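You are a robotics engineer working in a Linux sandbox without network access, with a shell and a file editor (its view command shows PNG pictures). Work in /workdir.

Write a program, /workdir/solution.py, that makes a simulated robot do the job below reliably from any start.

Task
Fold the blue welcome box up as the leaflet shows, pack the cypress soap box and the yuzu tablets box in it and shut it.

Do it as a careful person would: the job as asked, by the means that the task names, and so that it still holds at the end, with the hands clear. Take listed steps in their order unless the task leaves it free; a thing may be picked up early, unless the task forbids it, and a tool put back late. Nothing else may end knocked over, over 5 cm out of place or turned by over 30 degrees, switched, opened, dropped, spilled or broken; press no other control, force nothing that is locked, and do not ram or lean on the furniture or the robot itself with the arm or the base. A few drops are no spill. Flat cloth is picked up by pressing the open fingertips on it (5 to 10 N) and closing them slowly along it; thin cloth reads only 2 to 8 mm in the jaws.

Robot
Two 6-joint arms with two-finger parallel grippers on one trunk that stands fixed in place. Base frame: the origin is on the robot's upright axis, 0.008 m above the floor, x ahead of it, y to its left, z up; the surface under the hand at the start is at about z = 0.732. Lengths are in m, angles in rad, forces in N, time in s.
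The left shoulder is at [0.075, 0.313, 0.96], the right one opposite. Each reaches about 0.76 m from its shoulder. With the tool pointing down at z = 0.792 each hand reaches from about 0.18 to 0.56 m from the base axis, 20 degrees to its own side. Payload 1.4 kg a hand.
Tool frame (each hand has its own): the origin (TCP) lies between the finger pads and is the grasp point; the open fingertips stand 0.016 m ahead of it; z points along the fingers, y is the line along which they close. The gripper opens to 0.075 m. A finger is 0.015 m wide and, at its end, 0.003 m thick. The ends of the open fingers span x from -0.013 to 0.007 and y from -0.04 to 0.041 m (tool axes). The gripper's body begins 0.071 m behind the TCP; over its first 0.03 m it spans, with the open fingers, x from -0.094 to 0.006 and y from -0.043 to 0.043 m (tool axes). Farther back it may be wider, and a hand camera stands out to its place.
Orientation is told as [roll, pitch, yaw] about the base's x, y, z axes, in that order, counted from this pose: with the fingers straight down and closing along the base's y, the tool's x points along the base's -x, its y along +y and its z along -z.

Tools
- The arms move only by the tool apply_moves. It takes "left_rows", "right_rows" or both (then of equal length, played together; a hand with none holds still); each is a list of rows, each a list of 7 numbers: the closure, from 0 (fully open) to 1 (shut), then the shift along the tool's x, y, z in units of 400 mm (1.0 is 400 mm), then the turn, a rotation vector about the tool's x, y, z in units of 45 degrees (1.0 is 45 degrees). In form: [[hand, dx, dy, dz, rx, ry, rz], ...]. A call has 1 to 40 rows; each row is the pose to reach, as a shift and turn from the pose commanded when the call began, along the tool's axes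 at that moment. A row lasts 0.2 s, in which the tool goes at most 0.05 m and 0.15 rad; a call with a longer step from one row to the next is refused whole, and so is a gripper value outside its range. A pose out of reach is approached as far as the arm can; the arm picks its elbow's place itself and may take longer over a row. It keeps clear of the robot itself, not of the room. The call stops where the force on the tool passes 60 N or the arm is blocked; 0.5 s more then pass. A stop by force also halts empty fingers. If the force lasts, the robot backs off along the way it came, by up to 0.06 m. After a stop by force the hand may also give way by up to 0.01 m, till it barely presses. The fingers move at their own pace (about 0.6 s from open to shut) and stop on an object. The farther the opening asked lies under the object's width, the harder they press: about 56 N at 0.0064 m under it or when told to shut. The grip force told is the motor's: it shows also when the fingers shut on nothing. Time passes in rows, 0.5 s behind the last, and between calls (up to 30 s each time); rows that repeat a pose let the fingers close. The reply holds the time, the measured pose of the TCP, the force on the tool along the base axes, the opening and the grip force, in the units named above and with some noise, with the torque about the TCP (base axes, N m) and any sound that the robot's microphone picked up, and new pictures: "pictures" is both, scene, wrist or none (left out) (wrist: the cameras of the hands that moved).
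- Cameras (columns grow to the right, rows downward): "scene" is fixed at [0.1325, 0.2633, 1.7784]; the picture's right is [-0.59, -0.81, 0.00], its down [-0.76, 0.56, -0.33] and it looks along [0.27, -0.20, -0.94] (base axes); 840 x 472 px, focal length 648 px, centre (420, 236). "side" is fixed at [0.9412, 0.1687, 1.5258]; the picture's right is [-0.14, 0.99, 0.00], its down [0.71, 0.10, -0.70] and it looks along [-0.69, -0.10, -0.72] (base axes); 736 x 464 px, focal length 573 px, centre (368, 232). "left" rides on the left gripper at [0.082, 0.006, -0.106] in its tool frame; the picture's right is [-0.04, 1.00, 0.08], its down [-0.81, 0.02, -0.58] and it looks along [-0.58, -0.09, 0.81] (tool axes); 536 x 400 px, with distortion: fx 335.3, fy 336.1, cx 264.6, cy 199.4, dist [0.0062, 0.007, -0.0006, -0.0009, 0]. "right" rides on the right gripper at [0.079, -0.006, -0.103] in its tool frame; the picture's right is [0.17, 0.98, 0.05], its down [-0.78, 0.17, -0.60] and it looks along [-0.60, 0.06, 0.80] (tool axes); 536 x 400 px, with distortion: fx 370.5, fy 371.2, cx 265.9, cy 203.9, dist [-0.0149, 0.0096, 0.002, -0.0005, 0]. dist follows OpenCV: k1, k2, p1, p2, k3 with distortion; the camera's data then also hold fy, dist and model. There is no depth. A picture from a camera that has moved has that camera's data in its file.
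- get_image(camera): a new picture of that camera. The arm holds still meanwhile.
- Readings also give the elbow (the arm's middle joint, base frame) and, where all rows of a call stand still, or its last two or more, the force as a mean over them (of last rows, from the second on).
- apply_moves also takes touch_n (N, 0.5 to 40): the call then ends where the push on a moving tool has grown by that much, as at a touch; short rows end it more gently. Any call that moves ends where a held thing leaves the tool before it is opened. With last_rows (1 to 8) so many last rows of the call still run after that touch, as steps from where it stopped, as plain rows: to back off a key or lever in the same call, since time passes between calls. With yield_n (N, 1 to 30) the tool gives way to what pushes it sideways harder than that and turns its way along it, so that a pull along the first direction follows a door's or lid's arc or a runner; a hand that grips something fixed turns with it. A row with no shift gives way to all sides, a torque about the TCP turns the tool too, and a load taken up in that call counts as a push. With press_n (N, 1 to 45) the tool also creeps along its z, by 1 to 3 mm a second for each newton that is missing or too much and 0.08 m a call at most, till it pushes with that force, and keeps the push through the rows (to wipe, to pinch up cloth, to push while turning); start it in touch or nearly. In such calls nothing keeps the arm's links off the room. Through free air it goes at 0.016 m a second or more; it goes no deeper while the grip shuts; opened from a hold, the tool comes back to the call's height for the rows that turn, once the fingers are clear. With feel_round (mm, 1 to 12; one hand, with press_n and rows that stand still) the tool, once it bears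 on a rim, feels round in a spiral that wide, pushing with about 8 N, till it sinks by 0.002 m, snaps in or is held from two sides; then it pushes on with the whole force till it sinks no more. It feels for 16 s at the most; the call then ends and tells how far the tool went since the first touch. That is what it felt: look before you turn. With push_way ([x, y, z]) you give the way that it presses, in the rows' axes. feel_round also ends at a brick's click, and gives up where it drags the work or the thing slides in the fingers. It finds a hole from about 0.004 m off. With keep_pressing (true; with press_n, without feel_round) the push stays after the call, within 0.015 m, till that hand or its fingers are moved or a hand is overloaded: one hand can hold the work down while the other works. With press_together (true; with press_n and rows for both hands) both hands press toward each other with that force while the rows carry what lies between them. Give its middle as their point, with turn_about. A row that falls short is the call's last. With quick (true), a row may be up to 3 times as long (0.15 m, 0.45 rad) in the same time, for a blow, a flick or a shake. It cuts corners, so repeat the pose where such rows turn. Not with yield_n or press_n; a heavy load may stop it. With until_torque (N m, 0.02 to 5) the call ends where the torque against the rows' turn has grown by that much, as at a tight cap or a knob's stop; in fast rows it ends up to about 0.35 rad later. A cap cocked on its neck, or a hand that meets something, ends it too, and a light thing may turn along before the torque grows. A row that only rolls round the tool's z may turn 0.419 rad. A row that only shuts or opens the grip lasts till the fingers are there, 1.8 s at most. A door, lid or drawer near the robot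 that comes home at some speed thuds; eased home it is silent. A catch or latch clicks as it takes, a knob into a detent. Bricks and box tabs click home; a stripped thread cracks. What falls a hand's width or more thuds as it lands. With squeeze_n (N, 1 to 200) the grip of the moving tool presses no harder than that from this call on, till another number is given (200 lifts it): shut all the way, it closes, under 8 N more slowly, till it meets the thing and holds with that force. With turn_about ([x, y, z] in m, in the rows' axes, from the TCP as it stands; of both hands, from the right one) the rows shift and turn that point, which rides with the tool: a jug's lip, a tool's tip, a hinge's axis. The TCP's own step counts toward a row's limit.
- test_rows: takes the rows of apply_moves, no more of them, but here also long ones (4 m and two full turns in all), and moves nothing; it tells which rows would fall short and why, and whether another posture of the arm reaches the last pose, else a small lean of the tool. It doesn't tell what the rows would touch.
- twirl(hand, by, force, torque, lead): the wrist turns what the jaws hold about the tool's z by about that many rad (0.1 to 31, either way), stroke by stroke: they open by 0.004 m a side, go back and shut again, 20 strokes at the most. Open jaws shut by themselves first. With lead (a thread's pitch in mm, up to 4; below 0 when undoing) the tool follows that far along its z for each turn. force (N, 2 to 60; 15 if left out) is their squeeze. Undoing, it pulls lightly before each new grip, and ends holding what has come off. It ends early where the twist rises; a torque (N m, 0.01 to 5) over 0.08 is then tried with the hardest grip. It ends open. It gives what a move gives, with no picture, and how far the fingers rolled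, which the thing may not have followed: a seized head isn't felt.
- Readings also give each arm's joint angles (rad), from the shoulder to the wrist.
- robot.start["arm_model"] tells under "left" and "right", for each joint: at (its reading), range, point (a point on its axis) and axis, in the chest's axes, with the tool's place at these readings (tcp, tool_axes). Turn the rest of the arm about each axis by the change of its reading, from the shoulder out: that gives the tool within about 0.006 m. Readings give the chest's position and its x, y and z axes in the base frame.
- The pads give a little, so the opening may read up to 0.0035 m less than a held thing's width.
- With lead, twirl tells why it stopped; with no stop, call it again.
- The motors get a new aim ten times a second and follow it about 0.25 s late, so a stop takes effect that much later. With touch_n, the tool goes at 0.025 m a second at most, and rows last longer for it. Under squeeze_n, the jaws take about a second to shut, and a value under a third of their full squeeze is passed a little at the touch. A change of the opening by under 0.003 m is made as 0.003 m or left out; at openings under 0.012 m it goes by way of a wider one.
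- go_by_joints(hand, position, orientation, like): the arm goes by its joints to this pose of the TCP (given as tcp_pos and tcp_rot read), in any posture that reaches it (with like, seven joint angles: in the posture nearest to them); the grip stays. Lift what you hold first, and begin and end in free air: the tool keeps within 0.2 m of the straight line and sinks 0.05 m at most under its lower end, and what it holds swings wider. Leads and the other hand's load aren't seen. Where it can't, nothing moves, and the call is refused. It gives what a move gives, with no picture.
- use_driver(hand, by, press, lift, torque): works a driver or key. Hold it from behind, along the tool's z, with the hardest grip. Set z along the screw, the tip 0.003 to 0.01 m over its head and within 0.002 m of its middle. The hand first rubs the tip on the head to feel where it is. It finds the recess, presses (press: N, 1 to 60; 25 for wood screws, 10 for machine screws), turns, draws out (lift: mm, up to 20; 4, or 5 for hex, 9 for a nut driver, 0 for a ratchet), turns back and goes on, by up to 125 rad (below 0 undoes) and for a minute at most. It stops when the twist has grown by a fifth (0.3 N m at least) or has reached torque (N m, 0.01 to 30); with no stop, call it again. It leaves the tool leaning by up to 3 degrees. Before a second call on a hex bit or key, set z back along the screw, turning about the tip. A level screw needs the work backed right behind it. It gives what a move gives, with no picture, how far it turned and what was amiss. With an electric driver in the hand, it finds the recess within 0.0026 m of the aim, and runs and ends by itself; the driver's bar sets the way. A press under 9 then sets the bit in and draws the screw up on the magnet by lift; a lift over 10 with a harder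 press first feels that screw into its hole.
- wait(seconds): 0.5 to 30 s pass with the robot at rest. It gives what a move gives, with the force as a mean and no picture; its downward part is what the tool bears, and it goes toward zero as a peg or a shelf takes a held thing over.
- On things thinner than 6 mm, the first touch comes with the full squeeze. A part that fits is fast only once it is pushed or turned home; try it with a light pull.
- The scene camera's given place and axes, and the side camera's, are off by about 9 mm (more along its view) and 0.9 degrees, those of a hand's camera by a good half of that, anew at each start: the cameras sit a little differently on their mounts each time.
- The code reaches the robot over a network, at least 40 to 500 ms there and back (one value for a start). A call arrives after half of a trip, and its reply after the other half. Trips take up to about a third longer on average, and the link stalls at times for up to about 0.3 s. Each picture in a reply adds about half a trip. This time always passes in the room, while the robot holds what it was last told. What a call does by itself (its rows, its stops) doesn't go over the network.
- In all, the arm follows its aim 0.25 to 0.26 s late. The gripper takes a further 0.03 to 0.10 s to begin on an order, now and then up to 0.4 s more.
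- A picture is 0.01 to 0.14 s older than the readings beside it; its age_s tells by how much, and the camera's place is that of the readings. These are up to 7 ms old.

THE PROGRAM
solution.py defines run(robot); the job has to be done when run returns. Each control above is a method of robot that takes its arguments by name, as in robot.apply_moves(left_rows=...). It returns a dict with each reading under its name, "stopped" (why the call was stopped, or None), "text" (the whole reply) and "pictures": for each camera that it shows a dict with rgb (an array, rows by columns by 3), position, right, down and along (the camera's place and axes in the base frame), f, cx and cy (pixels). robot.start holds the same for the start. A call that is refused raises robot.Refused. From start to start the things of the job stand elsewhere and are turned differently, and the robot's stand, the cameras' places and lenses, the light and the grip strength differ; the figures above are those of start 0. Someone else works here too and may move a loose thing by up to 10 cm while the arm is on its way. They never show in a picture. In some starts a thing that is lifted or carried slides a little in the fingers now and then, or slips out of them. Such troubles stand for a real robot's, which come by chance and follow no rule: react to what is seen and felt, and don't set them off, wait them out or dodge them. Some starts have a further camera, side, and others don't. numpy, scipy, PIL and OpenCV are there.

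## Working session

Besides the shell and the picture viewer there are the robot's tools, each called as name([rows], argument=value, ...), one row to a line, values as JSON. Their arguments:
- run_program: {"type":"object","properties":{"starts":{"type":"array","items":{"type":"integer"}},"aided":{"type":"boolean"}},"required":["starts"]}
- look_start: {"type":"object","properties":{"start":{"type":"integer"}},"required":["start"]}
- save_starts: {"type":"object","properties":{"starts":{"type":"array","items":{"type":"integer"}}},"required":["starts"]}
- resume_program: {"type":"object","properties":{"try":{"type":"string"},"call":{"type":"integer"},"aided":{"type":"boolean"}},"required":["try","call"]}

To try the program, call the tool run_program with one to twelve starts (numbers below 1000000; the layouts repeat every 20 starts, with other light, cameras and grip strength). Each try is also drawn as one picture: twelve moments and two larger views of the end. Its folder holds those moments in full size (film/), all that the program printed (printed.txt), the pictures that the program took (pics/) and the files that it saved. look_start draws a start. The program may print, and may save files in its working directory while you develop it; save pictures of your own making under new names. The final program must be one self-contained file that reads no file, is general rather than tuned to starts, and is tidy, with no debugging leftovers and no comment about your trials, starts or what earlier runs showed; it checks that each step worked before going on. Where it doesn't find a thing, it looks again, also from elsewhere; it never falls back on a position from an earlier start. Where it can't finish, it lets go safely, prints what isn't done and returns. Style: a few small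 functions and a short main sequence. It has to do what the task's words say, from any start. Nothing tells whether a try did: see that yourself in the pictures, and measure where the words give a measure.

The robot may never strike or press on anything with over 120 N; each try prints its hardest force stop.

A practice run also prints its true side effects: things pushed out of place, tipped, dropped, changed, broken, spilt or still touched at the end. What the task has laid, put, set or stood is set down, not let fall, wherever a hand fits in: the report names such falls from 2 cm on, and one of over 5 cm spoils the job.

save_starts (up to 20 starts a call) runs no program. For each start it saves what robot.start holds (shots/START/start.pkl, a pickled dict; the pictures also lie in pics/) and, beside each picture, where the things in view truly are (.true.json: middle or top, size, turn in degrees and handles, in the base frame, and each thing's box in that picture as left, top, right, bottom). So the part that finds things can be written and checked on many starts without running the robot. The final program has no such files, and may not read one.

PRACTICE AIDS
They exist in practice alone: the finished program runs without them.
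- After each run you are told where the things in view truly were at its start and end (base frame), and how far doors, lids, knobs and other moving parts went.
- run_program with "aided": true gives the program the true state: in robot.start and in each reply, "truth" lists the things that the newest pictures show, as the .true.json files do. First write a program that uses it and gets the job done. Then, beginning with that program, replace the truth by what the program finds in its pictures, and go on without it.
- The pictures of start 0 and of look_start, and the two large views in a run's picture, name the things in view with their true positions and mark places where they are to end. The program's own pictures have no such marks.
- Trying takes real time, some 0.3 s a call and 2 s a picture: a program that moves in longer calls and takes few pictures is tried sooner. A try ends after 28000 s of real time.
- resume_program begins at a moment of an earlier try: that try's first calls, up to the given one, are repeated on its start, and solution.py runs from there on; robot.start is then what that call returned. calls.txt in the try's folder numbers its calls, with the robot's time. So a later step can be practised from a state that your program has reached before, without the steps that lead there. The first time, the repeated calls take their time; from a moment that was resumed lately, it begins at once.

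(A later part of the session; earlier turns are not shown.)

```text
truly, at the end (base frame, m): blue welcome box middle [0.383, 0.035, 0.739], turned -92.0 degrees; cypress soap box middle [0.395, 0.034, 0.749], turned 89.0 degrees; blue welcome box inside top [0.387, 0.035, 0.74], turned -92.0 degrees; yuzu tablets box middle [0.398, 0.031, 0.765], turned 89.0 degrees; blue welcome box left wall top middle [0.386, 0.125, 0.797], turned to 94.3 degrees (shut 90.0, open 0.0); blue welcome box left front ear middle [0.356, 0.126, 0.767], turned to 89.4 degrees (shut 90.0, open 0.0); blue welcome box left outer wall middle [0.386, 0.128, 0.768], turned to 89.5 degrees (shut 90.0, open 0.0); blue welcome box left lid wing middle [0.386, 0.116, 0.773], turned to 91.5 degrees (shut 90.0, open 0.0); blue welcome box left inner wall middle [0.385, 0.121, 0.768], turned to 85.0 degrees (shut 90.0, open 0.0); blue welcome box right wall top middle [0.381, -0.055, 0.797], turned to 91.9 degrees (shut 90.0, open 0.0); blue welcome box right front ear middle [0.351, -0.054, 0.767], turned to 89.4 degrees (shut 90.0, open 0.0); blue welcome box left back ear middle [0.414, 0.124, 0.766], turned to 89.5 degrees (shut 90.0, open 0.0); blue welcome box right outer wall middle [0.38, -0.058, 0.768], turned to 89.5 degrees (shut 90.0, open 0.0); blue welcome box right inner wall middle [0.381, -0.051, 0.768], turned to 87.4 degrees (shut 90.0, open 0.0); blue welcome box right lid wing middle [0.382, -0.046, 0.773], turned to 91.8 degrees (shut 90.0, open 0.0); blue welcome box right back ear middle [0.409, -0.056, 0.766], turned to 89.5 degrees (shut 90.0, open 0.0)
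truly, parts that move: blue welcome box left inner wall turns from 90 (shut) to 0 (open) degrees: -0 at the start, -0 to 111.4 on the way, 85 at the end; blue welcome box left front ear turns from 90 (shut) to 0 (open) degrees: -0 at the start, -19.1 to 148.6 on the way, 89.4 at the end; blue welcome box left wall top turns from 90 (shut) to 0 (open) degrees: -0 at the start, -0 to 99.6 on the way, 94.3 at the end; blue welcome box left outer wall turns from 90 (shut) to 0 (open) degrees: -0 at the start, -0 to 90.4 on the way, 89.5 at the end; blue welcome box left back ear turns from 90 (shut) to 0 (open) degrees: 0 at the start, -16.7 to 149.9 on the way, 89.5 at the end; blue welcome box front wall turns from 90 (shut) to 0 (open) degrees: 0 at the start, 0 to 145 on the way, 89.3 at the end; blue welcome box back wall turns from 90 (shut) to 0 (open) degrees: -0 at the start, -0 to 143.7 on the way, 91.2 at the end; blue welcome box left lid wing turns from 90 (shut) to 0 (open) degrees: 0 at the start, -1 to 159.4 on the way, 91.5 at the end
The box is folded, packed and shut.

start 231: the program ran to its end; ended at 16 s after 10 calls; force stops 0; side effects: none; picture: runs/106_start231/film.png
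truly, at the start (base frame, m): blue welcome box middle [0.294, 0.115, 0.736], turned -85.0 degrees; cypress soap box middle [0.473, -0.088, 0.743], turned 67.0 degrees; blue welcome box inside top [0.298, 0.116, 0.737], turned -85.0 degrees; yuzu tablets box middle [0.372, 0.489, 0.743], turned 26.0 degrees; blue welcome box left inner wall middle [0.279, 0.301, 0.736], turned to -0.0 degrees (shut 90.0, open 0.0); blue welcome box left wall top middle [0.282, 0.27, 0.736], turned to -0.0 degrees (shut 90.0, open 0.0); blue welcome box left outer wall middle [0.284, 0.238, 0.736], turned to -0.0 degrees (shut 90.0, open 0.0); blue welcome box left front ear middle [0.206, 0.221, 0.736], turned to -0.0 degrees (shut 90.0, open 0.0); blue welcome box right inner wall middle [0.309, -0.07, 0.736], turned to -0.0 degrees (shut 90.0, open 0.0); blue welcome box left back ear middle [0.364, 0.234, 0.736], turned to 0.0 degrees (shut 90.0, open 0.0); blue pyjama top middle [0.466, 0.738, 0.768], its own corners (two of the hem, then the upper outer ends) [[0.507, 0.645, 0.737], [0.502, 0.737, 0.735], [0.531, 0.813, 0.738], [0.374, 0.695, 0.735]], the middle of its top edge [0.417, 0.828, 0.745], 23% lying open; blue welcome box right wall top middle [0.306, -0.039, 0.736], turned to -0.0 degrees (shut 90.0, open 0.0)
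truly, at the end (base frame, m): blue welcome box middle [0.294, 0.115, 0.736], turned -85.0 degrees; cypress soap box middle [0.473, -0.088, 0.743], turned 67.0 degrees; blue welcome box inside top [0.298, 0.116, 0.737], turned -85.0 degrees; yuzu tablets box middle [0.372, 0.489, 0.743], turned 26.0 degrees; blue welcome box left outer wall middle [0.284, 0.238, 0.736], turned to -0.0 degrees (shut 90.0, open 0.0); blue welcome box left wall top middle [0.282, 0.27, 0.736], turned to -0.0 degrees (shut 90.0, open 0.0); blue welcome box left inner wall middle [0.279, 0.301, 0.736], turned to -0.0 degrees (shut 90.0, open 0.0); blue welcome box left front ear middle [0.206, 0.221, 0.736], turned to -0.0 degrees (shut 90.0, open 0.0); blue welcome box left back ear middle [0.364, 0.234, 0.736], turned to 0.0 degrees (shut 90.0, open 0.0); blue welcome box front wall middle [0.214, 0.109, 0.736], turned to 0.0 degrees (shut 90.0, open 0.0); blue welcome box back wall middle [0.374, 0.122, 0.736], turned to -0.0 degrees (shut 90.0, open 0.0); blue welcome box right inner wall middle [0.309, -0.07, 0.736], turned to -0.0 degrees (shut 90.0, open 0.0); blue welcome box left lid wing middle [0.445, 0.231, 0.736], turned to 0.0 degrees (shut 90.0, open 0.0); blue welcome box right wall top middle [0.306, -0.039, 0.736], turned to -0.0 degrees (shut 90.0, open 0.0); blue welcome box lid middle [0.453, 0.128, 0.736], turned to -0.0 degrees (shut 90.0, open 0.0); blue welcome box right outer wall middle [0.304, -0.007, 0.736], turned to -0.0 degrees (shut 90.0, open 0.0)
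truly, parts that move: blue welcome box left inner wall turns from 90 (shut) to 0 (open) degrees: -0 at the start, -0 to -0 on the way, -0 at the end; blue welcome box left wall top turns from 90 (shut) to 0 (open) degrees: -0 at the start, -0 to -0 on the way, -0 at the end; blue welcome box left outer wall turns from 90 (shut) to 0 (open) degrees: -0 at the start, -0 to -0 on the way, -0 at the end; blue welcome box left front ear turns from 90 (shut) to 0 (open) degrees: -0 at the start, -0 to -0 on the way, -0 at the end; blue welcome box right inner wall turns from 90 (shut) to 0 (open) degrees: -0 at the start, -0 to -0 on the way, -0 at the end; blue welcome box left back ear turns from 90 (shut) to 0 (open) degrees: 0 at the start, 0 to 0 on the way, 0 at the end; blue welcome box right wall top turns from 90 (shut) to 0 (open) degrees: -0 at the start, -0 to -0 on the way, -0 at the end; blue welcome box left lid wing turns from 90 (shut) to 0 (open) degrees: 0 at the start, 0 to 0 on the way, 0 at the end
Stopped, since the flat box is not to be seen. Not done: finding the box, making room, raising the front and back walls, folding the ears in, rolling the side walls, packing, shutting the lid.
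```

```bash
cd /workdir && ls runs/106_start231/pics; cat runs/106_start231/calls.txt; grep -n "not to be seen" -B45 -A12 solution.py | sed -n 1,140p
```

```text
000_left.json
000_left.png
000_right.json
000_right.png
000_scene.json
000_scene.png
000_side.json
000_side.png
002_scene.json
002_scene.png
005_scene.json
005_scene.png
008_scene.json
008_scene.png
1 2.3 s apply_moves
2 2.6 s get_image
3 5.8 s apply_moves
4 7.1 s apply_moves
5 7.4 s get_image
6 10.7 s apply_moves
7 12.1 s apply_moves
8 12.4 s get_image
9 14.8 s apply_moves
10 16.2 s apply_moves
629-            arm.told = steps[done][hand]
630-            short = re.search(hand + r' hand out of reach.*?short by ([\d.]+) m and ([\d.]+) rad', text)
631-            if reply['stopped']:
632-                arm.settle(arm.told.effort[0])
633-            elif short:
634-                arm.fall_short(steps[done - 1][hand], np.array(short.groups(), float) * (1000, 57.3))
635-        if reply['stopped'] and 'left the tool' in text:
636-            return steps[done + 1:] or steps[-1:]
637-        if reply['stopped'] or ended and any(gap(self.arms[h].told.tip, row.tip)[0] > 15 for h, row in rows[-1].items()):
638-            raise Trouble(f"a move has ended early ({reply['stopped'] or 'out of reach'})")
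639-        return [] if ended else rows[40:]
640-
641-    def park(self, way=PARK):
642-        self.frame = HOME
643-        self.go('left', way, way, hold=1, squeeze_n=200)
644-        for hand, arm in self.arms.items():
645-            if np.greater(gap(arm.told.tip, arm.tip()), (9, 4)).any():
646-                arm.settle(OPEN)
647-                self.go(hand, way, hold=1)
648-
649-    def retreat(self):
650-        """Lowers a small box that is still held, lets go and lifts both hands off the work."""
651-        self.frame, ways = HOME, []
652-        for hand, arm in self.arms.items():
653-            if arm.holds_item():
654-                self.go(hand, shifted(self.here(hand), 0, 0, 5 - self.here(hand)[0][2, 3]), step=10)
655-            slack = self.own(hand, arm.tip()), np.r_[min(OPEN, arm.width + 10), 0, 0, 0]
656-            ways.append([slack] * 4 + [shifted(slack, 0, 0, max(0, 130 - slack[0][2, 3]))])
657-        self.go('left', *ways, squeeze_n=200)
658-        self.park()
659-
660-    def view(self, camera):
661-        pic = self.robot.get_image(camera=camera)['pictures'][camera]
662-        return View(pic, self.scene if camera == 'scene' else self.arms[camera].camera(pic))
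663-
664-    def look(self, *choices, hands=HANDS):
665-        """Sees where the box is and how it is folded, and makes its frame that of the next moves."""
666-        views = [self.view(camera) for camera in ('scene', *hands)]
667-        if self.folds['front'] > 45 and any('front' in choice[0] for choice in choices):
668-            self.park(ABREAST)  # only from here does the rim of an upright front wall stand out against the table
669-            views += [self.view(hand) for hand in HANDS]
670-            self.park()
671-        self.place, self.folds, count = track_box(views, self.place, self.folds, choices)
672-        self.frame = self.place
673-        if count < 80:
674:            raise Trouble('the box is not to be seen')
675-
676-
677-def angles(name, low, high, step=3):
678-    return [{name: deg} for deg in range(low, high + 1, step)]
679-
680-
681-def find_blank(rig):
682-    """Finds the flat blank in the scene camera, and that camera's true pose over it."""
683-    for way in (AWAY, shifted(AWAY, 150, -100, 50), PARK):
684-        rig.park(way)
685-        view = rig.view('scene')
686-        place, score = search_box(view, pose(p=(340, 0, TABLE)), {}, 280, range(-70, 71, 2))
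687-        fit = score > .55 and fit_camera(view, place, [1])
688-        if fit:
689-            rig.place, rig.scene = place, place @ fit[0]
690-            return
691:    raise Trouble('the flat box is not to be seen')
692-
693-
694-SURVEY = [(-90, 10, 0, 150), (-90, -20, 20, 90), (-60, 0, -15, 150), (-30, 25, 0, 90), (0, 0, 10, 150), (0, 45, -15, 150),
695-          (0, -20, -15, 90), (40, 25, 20, 90), (45, 55, -10, 150), (80, 55, 20, 100), (80, 20, 0, 150), (80, 25, 30, 150)]
696-
697-
698-def survey(rig, hand):
699-    """Pictures of the blank from a hand's camera at each of SURVEY's yaws, leans and heights."""
700-    arm, rim, sightings = rig.arms[hand], carry(rig.place, RIM), []
701-    for yaw, out, back, z in SURVEY:
702-        ways = [at(x - HOME[0, 3], y, z, yaw, out, back, width=OPEN)
703-                for x in range(240, 450, 40) for y in range(-120, 330, 40) if np.hypot(x, y) < 450]
--
760-    high, low = (project(view.pic, camera, grid + (0, 0, z)) for z in (HEIGHT, 0))
761-    inner, outer = (cv2.boxFilter(sample(wood, low), -1, size, normalize=False) for size in ((39, 59), (53, 73)))
762-    score, sizes = (outer - inner) / (53 * 73 - 39 * 59) * cv2.blur(sample(pale, high), (19, 31)), []
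763-    edges, toward = [edge_maps(sample(colours, uv)) for uv in (high, low)], camera[:3, 3] - grid
764-    for axis, spans, side in ((0, LENGTHS, WIDTHS[0]), (1, WIDTHS, LENGTHS[0])):
765-        top, foot = (uniform_filter1d(m[axis], int(side / CELL) + 1, 1 - axis) for m in edges)
766-        ahead, behind = (top + .4 * foot * (s * toward[..., axis] > .15 * toward[..., 2]) for s in (1, -1))
767-        pairs = np.array([np.roll(ahead, -k, axis) * np.roll(behind, k, axis) for k in np.int32(np.divide(spans, 2 * CELL))])
768-        score *= np.sqrt(np.abs(pairs.max(0)))
769-        sizes.append(np.take(spans, pairs.argmax(0)))
770-    return score, np.stack(sizes, -1)
771-
772-
773-def apart(items):
774-    """The items, the clearest first, without those that overlap a clearer one."""
775-    kept = []
776-    for item in sorted(items, key=lambda i: -i.score):
777-        if all(gap(item.place, other.place)[0] > 55 for other in kept):
778-            kept.append(item)
779-    return kept
780-
781-
782-def find_items(view, centre, reach):
783-    """What looks like a small box on the table within reach of a point."""
784-    steps, maps, found = np.arange(-reach - 70, reach + 70, CELL), surfaces(view), []
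785-    grid = np.stack(np.meshgrid(steps, steps, 0., indexing='ij'), -1)[:, :, 0]
786-    for deg in range(0, 180, 4):
787-        frame = pose(rz(deg), (*centre[:2], TABLE))
788-        score, sizes = item_scores(view, maps, frame, grid)
789-        peaks = (score > .12) & (score == cv2.dilate(score, np.ones((25, 25)))) & (norm(grid, axis=2) < reach)
790-        found += [Item(s, frame @ pose(p=p), size) for s, p, size in zip(score[peaks], grid[peaks], sizes[peaks])]
791-    return apart(found)
792-
793-
794-def spot_items(rig, count):
795-    """That many small boxes outside of the big one, as the scene camera and the hands' cameras see them together."""
796-    for way in (AWAY, at(-80, 380, 230, yaw=0, width=OPEN), at(-100, 260, 230, yaw=-30, width=OPEN)):
797-        rig.park(way)
798-        scene, seen = rig.view('scene'), []
799-        for hand in HANDS:
800-            seen += [item for view in (scene, rig.view(hand)) for item in find_items(view, (450, 280 * SIDE[hand]), 350)
801-                     if item.place[1, 3] * SIDE[hand] > 0 and gap(item.place, rig.place)[0] > 80]
802-        items = apart(item._replace(score=sum(i.score for i in seen if gap(i.place, item.place)[0] < 15)) for item in seen)
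803-        if len(items) >= count and items[count - 1].score > .4:
804-            return items[:count]
805:    raise Trouble('a small box is not to be seen')
806-
807-
808-# ---------------------------------------------------------------- folding the tray
809-
810-TRAY = {name: 0. if name.endswith(('floor', 'lid', 'tuck', 'wing')) else 89.5 for name in PANELS}
811-CORNER = (6.5, 0, 0)  # the fingertip's edge on the camera's side
812-SLANT = dict(out=25, spot=CORNER)
813-NOTCH = np.array([[(111, 108, 0), (.35, 1, 0)]])  # where a fingertip can push the blank, and the way out from there
814-WALL_FOOT = np.array([[(52, 75, CARD), (-1, 0, 0)]])
815-FLAP_EDGES = np.array([[(-49, 200, 0), (-1, 0, 0)], [(49, 200, 0), (1, 0, 0)], [(15, 221, 0), (0, 1, 0)]])
816-
817-
```

View /workdir/runs/106_start231/film.png

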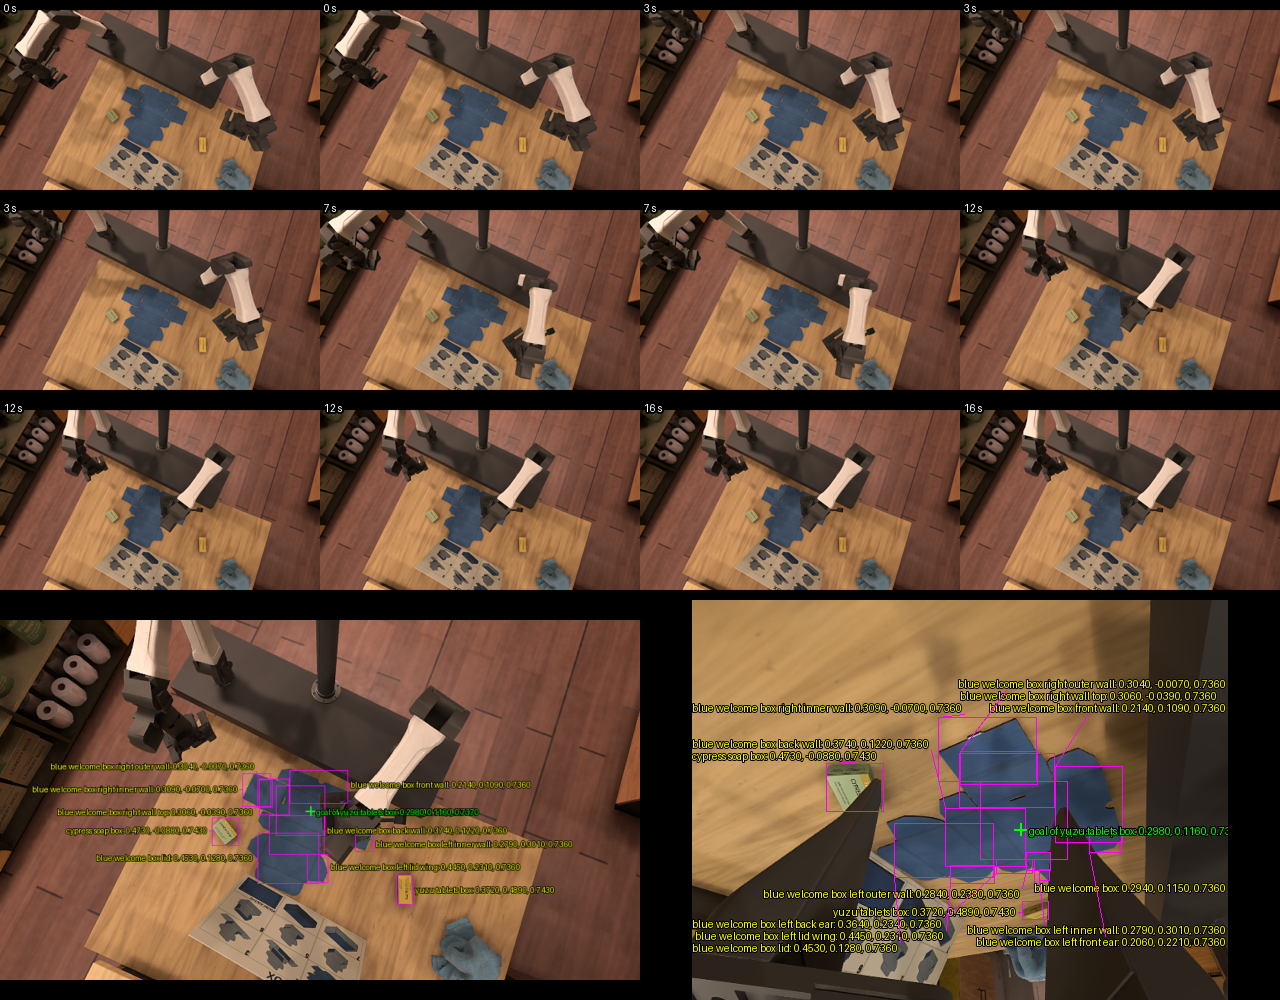

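```bash
cd /workdir; ls dev src; cat dev/mk.sh
```

```text
dev:
boxm.py
cal.pkl
cal0.pkl
chk.py
crop.py
dbg.py
do.sh
e1.py
e2.py
e3.py
e4.py
ed.py
ends.py
fit0.py
fs.py
g3.py
geo.py
grip_pre.txt
hook.py
kin.py
lay.py
leaf.py
lg.py
lib0.py
lids.py
lk.py
mk.sh
mkcal.py
mock.py
mont.py
opt.py
pre.py
pv.py
rig.py
rolls.py
steps.py
sum.py
sz.py
t.py
t50.txt
tc.py
ti.py
tl.py
tr.sh
view.py
ws.py

src:
a_geo.py
b_box.py
c_see.py
d_arm.py
e_rig.py
f_items.py
g_fold.py
h_pack.py
i_shut.py
z_main.py
#!/bin/bash
# mk.sh [python assignments: RESUME=('046_start9',120) STOP='pry' PICS=('roll_side',)]
cd /workdir; (cat src/*.py dev/hook.py; echo "RESUME, STOP, PICS = None, None, ()"; for a in "$@"; do echo "$a"; done) > solution.py; python3 -m py_compile solution.py
```

```bash
cd /workdir; cat src/c_see.py; cat dev/ends.py; cat dev/fs.py | head -40; ls shots | wc -l; ls shots | tr '\n' ' '
```

```text
# ---------------------------------------------------------------- seeing

CELL = 2.
MAP = np.stack(np.meshgrid(np.arange(-100, 900, CELL), np.arange(-700, 700, CELL), 0., indexing='ij'), -1)[:, :, 0]


def cells(points):
    """Where points lie in MAP, as OpenCV's columns and rows."""
    return np.round((points - MAP[0, 0])[:, 1::-1] / CELL).astype(np.int32)


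class View:
    """A picture and the pose of its camera."""

    def __init__(self, pic, camera):
        self.pic, self.camera = pic, camera
        rgb = pic['rgb'].astype(np.float32)
        soft = cv2.GaussianBlur(rgb, (0, 0), .7)
        self.tint = rgb[..., 2] - rgb[..., 0]
        cold = (soft[..., 2] - soft[..., 0]) / (soft.sum(2) + 30)
        self.blue = np.clip(cold / np.clip(.7 * np.median(np.r_[cold[cold > .04], .17]), .06, .12), -1, 1)
        warm = soft[..., 0] - soft[..., 2]
        self.bare = cv2.erode(np.uint8(warm > max(8, .45 * np.percentile(warm, 80))), np.ones((5, 5)))

    def borders(self, camera, folds):
        """The rim points at which blue should end, their pixels and the outward normals there."""
        which = np.arange(len(RIM))
        points, ahead = rim_points(folds, which), rim_points(folds, which, 1.)
        rays = points - camera[:3, 3]
        aside = np.cross(rays, ahead - points)
        aside *= (.5 / self.pic['f'] * norm(rays, axis=1) / (norm(aside, axis=1) + 1e-9))[:, None]
        inner, outer = meets_blue(folds, camera[:3, 3], np.r_[rays - aside, rays + aside]).reshape(2, -1)
        aside *= (1. * inner - outer)[:, None]
        uv, on, off = project(self.pic, camera, [points, ahead, points + aside])
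        normals = (on - uv)[:, ::-1] * (1, -1)
        normals *= (np.sign(((off - uv) * normals).sum(1)) / (norm(normals, axis=1) + 1e-9))[:, None]
        keep = (inner != outer) & (uv > 6).all(1) & (uv < np.subtract(self.blue.shape[::-1], 7)).all(1)
        keep[keep] = meets_blue(folds, camera[:3, 3], (rays - 4.5 * aside)[keep])  # a face seen edge-on shows no colour
        return which[keep], uv[keep], normals[keep]

    def edges(self, camera, folds, reach):
        """Like borders, but with the pixels at which blue does end, looked for within reach."""
        which, uv, normals = self.borders(camera, folds)
        if not len(which):
            return which, uv, normals
        steps = np.arange(-reach - 2.5, reach + 2.6, .5)
        lines, along = uv[:, None] + steps[:, None] * normals[:, None], normals[:, None, ::-1] * (1, -1)
        tint, blue = (sum(sample(m, lines + k * along) for k in (-1, 0, 1)) / 3 for m in (self.tint, self.blue))
        drop = tint[:, 2:-6] - tint[:, 6:-2]
        ends = (blue[:, :-8] > .6) & (np.minimum(blue[:, 6:-2], blue[:, 8:]) < .2)
        i, k = np.arange(len(uv)), np.argmax((drop * ends)[:, 1:-1], 1) + 1
        a, b, c = drop[i, k - 1], drop[i, k], drop[i, k + 1]
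        offset = steps[k + 4] + .25 * (a - c) / np.minimum(a - 2 * b + c, -1e-3)
        seen = uv + offset[:, None] * normals
        across, aside = (np.abs(seen @ d.T - (uv * d).sum(1)) for d in (normals, along[:, 0]))
        rivals = (normals @ normals.T > .8) & (aside < 5) & (across < np.abs(offset)[:, None] - 1)
        found = ends[i, k] & (b >= np.maximum(a, c)) & (b > 8) & ~rivals.any(1)
        return which[found], seen[found], normals[found]

    def support(self, place, folds):
        """How well the picture bears out the box's borders, less the bare table that shows where card should be."""
        _, uv, normals = self.borders(inv(place) @ self.camera, folds)
        if not len(uv):
            return 0.
        inner, *outer = np.maximum(sample(self.blue, np.array([uv + k * normals for k in (-1.8, .8, 1.6)])), 0)
        shape = np.zeros_like(self.bare)
        for p in outlines(place, folds):
            cv2.fillConvexPoly(shape, np.round(project(self.pic, self.camera, p)).astype(np.int32), 1)
        pixel = norm((self.camera - place)[:3, 3]) / self.pic['f']
        return np.sum(inner * (1 - 1.7 * np.minimum(*outer)) - .3) - np.count_nonzero(shape & self.bare) * pixel ** 2 / 15

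    def from_above(self, image, height):
        """An image of this view, laid out on MAP at that height."""
        return sample(image, project(self.pic, self.camera, MAP + (0, 0, height)))


def fit_edges(views, model, sigma, reaches):
    """Fits x so that model(x), each view's camera in the box frame and the folds, explains the edges seen.

    Gives x, its information matrix and the number of rim points that agree."""
    x = np.zeros(len(sigma))
    for reach in reaches:
        cameras, folds = model(x)
        found = [view.edges(camera, folds, reach) for view, camera in zip(views, cameras)]

        def misses(y):
            cameras, folds = model(y)
            return np.concatenate([((project(view.pic, camera, rim_points(folds, which)) - uv) * normals).sum(1)
                                   for view, camera, (which, uv, normals) in zip(views, cameras, found)])

        x, information = solve(misses, sigma, reach / 4, x)
    return x, information, np.sum(np.abs(misses(x)) < .8)


def search_box(view, place, folds, reach, turns):
    """The place near this one at which the box's silhouette covers the blue in the picture best, and how well."""
    half = int(300 / CELL)
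    (column, row), = cells(place[None, :3, 3])
    size = 2 * (half + int(reach / CELL)) + 1
    blue = cv2.getRectSubPix(view.from_above(view.blue, place[2, 3]), (size, size), (float(column), float(row)))
    eye, found = view.camera[:3, 3] - place[:3, 3], []
    for deg in turns:
        turned, shape = pose(rz(deg) @ place[:3, :3]), np.zeros((2 * half + 1,) * 2, np.float32)
        for p in outlines(turned, folds):
            shadow = eye + (p - eye) * eye[2] / (eye[2] - p[:, 2:])
            cv2.fillConvexPoly(shape, np.round(shadow[:, 1::-1] / CELL + half).astype(np.int32), 1)
        pattern = 2 * shape - cv2.dilate(shape, np.ones((17, 17)))
        _, score, _, at_cell = cv2.minMaxLoc(cv2.matchTemplate(blue, pattern, cv2.TM_CCORR))
        shift = CELL * (np.array(at_cell[::-1]) - int(reach / CELL))
        found.append((pose(p=place[:3, 3] + (*shift, 0)) @ turned, score / np.abs(pattern).sum()))
    return max(found, key=lambda f: f[1])


def aim_camera(view, place, spread):
    """The camera's pose, within spread of the given one, at which the flat blank covers the blue in the picture best."""
    inside = np.zeros(MAP.shape[:2], np.uint8)
    for p in outlines(place, {}):
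        cv2.fillConvexPoly(inside, cells(p), 1)
    signs = (2. * inside - cv2.dilate(inside, np.ones((21, 21))))[::4, ::4]
    points, signs = MAP[::4, ::4][signs != 0] + (0, 0, place[2, 3] + CARD), signs[signs != 0]
    camera = view.camera
    for limit in (spread, spread / 2.5, spread / 6):
        tilts = np.linspace(-limit, limit, 9)
        camera = max((camera @ nudge((0, 0, 3 * z, a, b, c)) for a, b, c, z in product(tilts, tilts, *[tilts[1::3]] * 2)),
                     key=lambda m: sample(view.blue, project(view.pic, m, points[None]))[0] @ signs)
    return camera


def fit_camera(view, place, spreads):
    """The camera's pose over the flat blank and its information matrix, or None; its aim may be off by these spreads."""
    def fit(camera):
        x, information, count = fit_edges([view], lambda y: ([camera @ nudge(y)], {}), [15] * 3 + [3] * 3, (14, 9, 5, 3, 2))
        return count, camera @ nudge(x), information

    count, camera, information = max((fit(inv(place) @ aim_camera(view, place, s)) for s in spreads), key=lambda f: f[0])
    return (camera, information) if count > max(60, .25 * len(view.borders(camera, {})[0])) else None


def fit_box(views, place, folds, free):
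    """The box's place and free folds from a close guess at them, and the number of rim points that agree."""
    def state(y):
        return place @ pose(rz(y[2]), (*y[:2], 0)), {**folds, **{name: folds[name] + d for name, d in zip(free, y[3:])}}

    def model(y):
        moved, bent = state(y)
        return [inv(moved) @ view.camera for view in views], bent

    x, _, count = fit_edges(views, model, [10, 10, 5] + [2] * len(free), (8, 4, 2, 2))
    return *state(x), count


def track_box(views, place, folds, choices):
    """The box's place and folds now, from what they were; each of the choices lists what some folds may have become."""
    def refine(place, folds):
        for _ in range(2):
            for choice in choices:
                folds = max(({**folds, **change} for change in choice),
                            key=lambda f: sum(view.support(place, f) for view in views))
            place, folds, count = fit_box(views, place, folds, free)
        return place, folds, count

    named = {name for choice in choices for name in choice[0]}
    free = [name for name in folds if name in named or folds['left outer'] < 82]  # rolled sides make the tray rigid
    guesses = [place, search_box(views[0], place, folds, 130, range(-40, 41, 2))[0]]
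    if np.less(gap(*guesses), (5, 2.5)).all():
        guesses.pop()
    return max((refine(guess, folds) for guess in guesses), key=lambda fit: fit[2])
import glob,cv2,numpy as np,sys
O=[]
for d in sorted(glob.glob(f'/workdir/runs/{sys.argv[1]}_*')):
    f=max(glob.glob(d+'/pics/*_right.png'),key=lambda f:int(f.split('/')[-1].split('_')[0]))
    im=cv2.imread(f); c=im.astype(float); m=((c[...,0]-c[...,2])/(c.sum(2)+30)>.1).astype(np.uint8)
    n,l,s,ce=cv2.connectedComponentsWithStats(cv2.dilate(m,np.ones((5,5)))); x,y=ce[1+s[1:,4].argmax()]
    o=cv2.resize(cv2.getRectSubPix(im,(180,165),(float(x),float(y))),None,fx=2,fy=2,interpolation=cv2.INTER_CUBIC)
    o=(255*(o/255.)**.65).astype(np.uint8)[::-1,::-1].copy(); cv2.putText(o,d[-3:],(3,16),0,.6,(0,255,255),2); O.append(o)
while len(O)%4: O.append(O[0]*0)
cv2.imwrite('/workdir/v/m.png',np.vstack([np.hstack(O[i:i+4]) for i in range(0,len(O),4)]))
# free spot test on logged runs or shots: fs.py RUN|k ..
exec(open('/workdir/dev/pre.py').read())
import sys,types
def fs_image(v,rig,item,area,name):
    hand=nearer_hand(item); rig.view=lambda c:v[c]; vv=v; v=v[os.environ.get('CAM') and hand or 'scene']; rig.view=lambda c:vv[c]
    try: o=free_spot(rig,hand,item,area)
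    except Trouble: o=None
    room=bare_table(v,norm(MAP[...,:2]-item.place[:2,3],axis=2))
    im=v.from_above(v.pic['rgb'][...,::-1].copy(),TABLE).astype(np.uint8).copy(); im=(255*(im/255.)**.7).astype(np.uint8)
    for m,c in ((area<1,(255,0,0)),(room>0,(0,0,255))):
        cv2.drawContours(im,cv2.findContours(np.uint8(m),cv2.RETR_LIST,cv2.CHAIN_APPROX_NONE)[0],-1,c,1)
    if o is not None: cv2.polylines(im,[cells(carry(o,[(a*item.size[0]/2,b*item.size[1]/2,0) for a,b in((1,1),(1,-1),(-1,-1),(-1,1))]))],True,(0,255,0),2)
    c=int(cells(item.place[None,:3,3])[0][0]); c=int(np.clip(c+40*np.sign(item.place[1,3]),150,550))
    im=im[130:430,c-150:c+150][::-1,::-1].copy(); cv2.putText(im,name+(' '+ints(o[:2,3]) if o is not None else ' NONE'),(5,20),0,.6,(255,255,255),2); return im
O=[]
for r in sys.argv[1:]:
    if '_' in r:
        L=load(r); e=[e for e in L['log'] if e['kind']=='pic' and e['tag'].startswith(('free_spot','bare_table'))][0]
        p,v,items=e['place'],{x['cam']:View(x['pic'],x['camera']) for x in L['log'] if x['kind']=='pic' and x['n']<=e['n']},[Item(1,m,1000*np.array(t['size'][:2])) for m,t in e['items'].values()]
    else:
        s,T=shot(int(r)); p=tplace(T); dz=TABLE-p[2,3]; p[2,3]=TABLE
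        v=View(s['pictures']['scene'],pose(p=(0,0,dz))@camera_pose(s['pictures']['scene'])); f=fit_camera(v,p,[1,2])
        if f: v=View(v.pic,p@f[0])
        v={c:v for c in ('scene',*HANDS)}
        items=[Item(1,pose(rz(t['yaw']),1000*np.array(t['centre'])),1000*np.array(t['size'][:2])) for n,t in T.items() if n.endswith(('soap box','tablets box'))]
    rig=types.SimpleNamespace(place=p); area=work_area(rig,flat_goal(rig))
    O+=[fs_image(v,rig,i,area,r.replace('start','')) for i in items if in_the_way(i,area,13)]
grid(O,5)
40
0 1 10 11 12 13 14 15 16 17 18 19 2 20 21 22 23 24 25 26 27 28 29 3 30 31 32 33 34 35 36 37 38 39 4 5 6 7 8 9 
```

View /workdir/runs/106_start231/pics/002_scene.png

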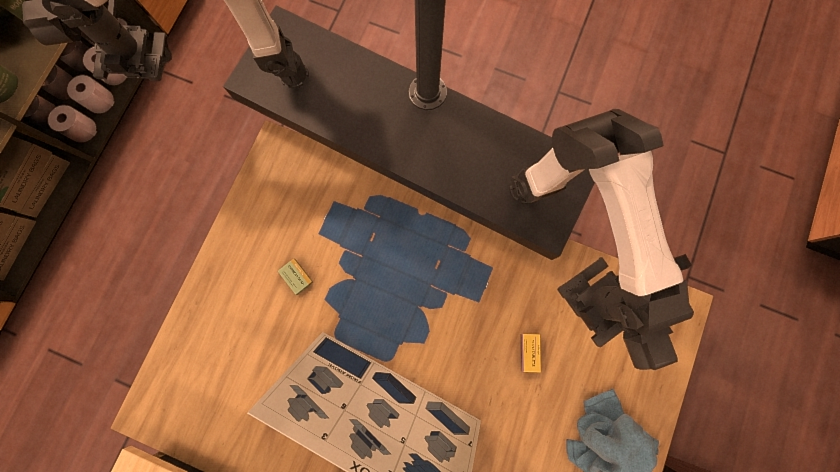

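```bash
cd /workdir && cmp solution.py keep/sol_103.py && cat dev/pre.py && cat runs/106_start231/pics/002_scene.json && grep -n "def camera_pose" -A8 src/*.py && grep -n "^TABLE\|^HOME\|^AWAY\|^PARK" src/*.py && grep -n "class Rig" -A22 src/e_rig.py
```

```text
import json,glob,pickle,time,sys,os
os.environ.setdefault('OMP_NUM_THREADS','1'); os.environ.setdefault('OPENBLAS_NUM_THREADS','1')
for _f in sorted(glob.glob('/workdir/src/*.py')): exec(compile(open(_f).read(),_f,'exec'))
np.set_printoptions(precision=1,suppress=True,linewidth=200)
def shot(k):
    T={}
    for f in glob.glob(f'/workdir/shots/{k}/pics/*.true.json'):
        d=json.load(open(f)); d=d if isinstance(d,list) else d.get('things',d)
        for t in d: T[t['name']]=t
    return pickle.load(open(f'/workdir/shots/{k}/start.pkl','rb')),T
def tplace(T):
    b=T['blue welcome box']; return pose(rz(b['yaw']+90),1000*np.array(b['centre'])-[0,0,1.5])
def xyw(m): return np.r_[m[:2,3],to_vec(m[:3,:3])[2]]
def short(k): return ''.join(w[0] for w in k.split()) if ' ' in k else k
def ints(v): return ','.join(str(int(round(x))) for x in v)
def grid(O,n,path='/workdir/v/m.png'):
    O=list(O)
    while len(O)%n: O.append(O[0]*0)
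    cv2.imwrite(path,np.vstack([np.hstack(O[i:i+n]) for i in range(0,len(O),n)]))
def overlay(v,place,folds,size=(480,400),box=None,reach=3,text=''):
    cam=inv(place)@v.camera; which,uv,n=v.borders(cam,folds); w2,uv2,_=v.edges(cam,folds,reach)
    if box is None:
        allp=uv if len(uv)>10 else np.array([(0,0),v.blue.shape[::-1]]); lo,hi=allp.min(0)-12,allp.max(0)+12
    else: lo,hi=np.array(box[:2]),np.array(box[2:])
    s=min(np.array(size)/(hi-lo)); M=np.array([[s,0,-s*lo[0]],[0,s,-s*lo[1]]])
    im=cv2.warpAffine((255*(v.pic['rgb'][...,::-1]/255.)**.65).astype(np.uint8),M,size,flags=cv2.INTER_CUBIC)
    for p in uv: cv2.circle(im,tuple(np.round((p-lo)*s).astype(int).tolist()),1,(0,0,255),-1)
    for p in uv2: cv2.circle(im,tuple(np.round((p-lo)*s).astype(int).tolist()),1,(0,255,0),-1)
    cv2.putText(im,text,(3,14),0,.5,(0,255,255),1)
    return im
def load(run): return pickle.load(open((glob.glob(f'/workdir/runs/{run}') or sorted(glob.glob(f'/workdir/runs/{run}*')))[0]+'/log.pkl','rb'))
def looks(run):
    L=load(run)['log']
    for i,e in enumerate(L):
        if e['kind']=='look':
            j=max(k for k in range(i) if L[k].get('cam')=='scene')
            yield e,[View(p['pic'],p['camera']) for p in L[j:i] if p['kind']=='pic']
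{"position": [0.4244, 0.2209, 1.8366], "right": [-0.4811, 0.8767, 0.0], "down": [0.863, 0.4736, -0.1758], "along": [-0.1541, -0.0846, -0.9844], "f": 456.5, "cx": 420.0, "cy": 236.0, "age_s": 0.051}src/a_geo.py:85:def camera_pose(pic):
src/a_geo.py-86-    r = Rotation.from_matrix(np.stack([pic['right'], pic['down'], pic['along']], 1)).as_matrix()
src/a_geo.py-87-    return pose(r, 1000 * np.array(pic['position']))
src/a_geo.py-88-
src/a_geo.py-89-
src/a_geo.py-90-def project(pic, cam, points):
src/a_geo.py-91-    p = (np.asarray(points, float) - cam[:3, 3]) @ cam[:3, :3]
src/a_geo.py-92-    z = np.maximum(p[..., 2], 1.)
src/a_geo.py-93-    x, y = p[..., 0] / z, p[..., 1] / z
src/e_rig.py:30:TABLE = 740.
src/e_rig.py:32:HOME = pose(p=(380, 0, TABLE))  # where the box is folded
src/e_rig.py:33:PARK = at(-105, 225, 175, yaw=-60, out=20, width=OPEN)
src/e_rig.py:35:AWAY = at(-180, 530, 210, yaw=-30, width=OPEN)
38:class Rig:
39-    """The robot with its arms and cameras, and the box as it was last seen."""
40-
41-    def __init__(self, robot):
42-        self.robot, self.arms = robot, {hand: Arm(robot.start, hand) for hand in HANDS}
43-        self.scene = camera_pose(robot.start['pictures']['scene'])
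44-        self.frame, self.place, self.folds, self.heard = HOME, HOME, dict.fromkeys(PANELS, 0.), ''
45-        self.goal = HOME[0, 3]
46-
47-    def in_place(self, slack=1):
48-        """Whether the box lies straight ahead, at the distance that is its goal for now."""
49-        off = self.place[0, 3] - self.goal, self.place[1, 3], gap(self.place, HOME)[1]
50-        return np.all(np.abs(off) < np.multiply(slack, (12, 20, 4)))
51-
52-    def own(self, hand, m):
53-        """A pose as it is written in that hand's waypoints."""
54-        return mirrored(hand, inv(self.frame) @ m)
55-
56-    def here(self, hand):
57-        """The hand's last waypoint, without its push."""
58-        told = self.arms[hand].told
59-        return pushing((self.own(hand, told.tip), told.effort), 0, 0, 0)
60-
```

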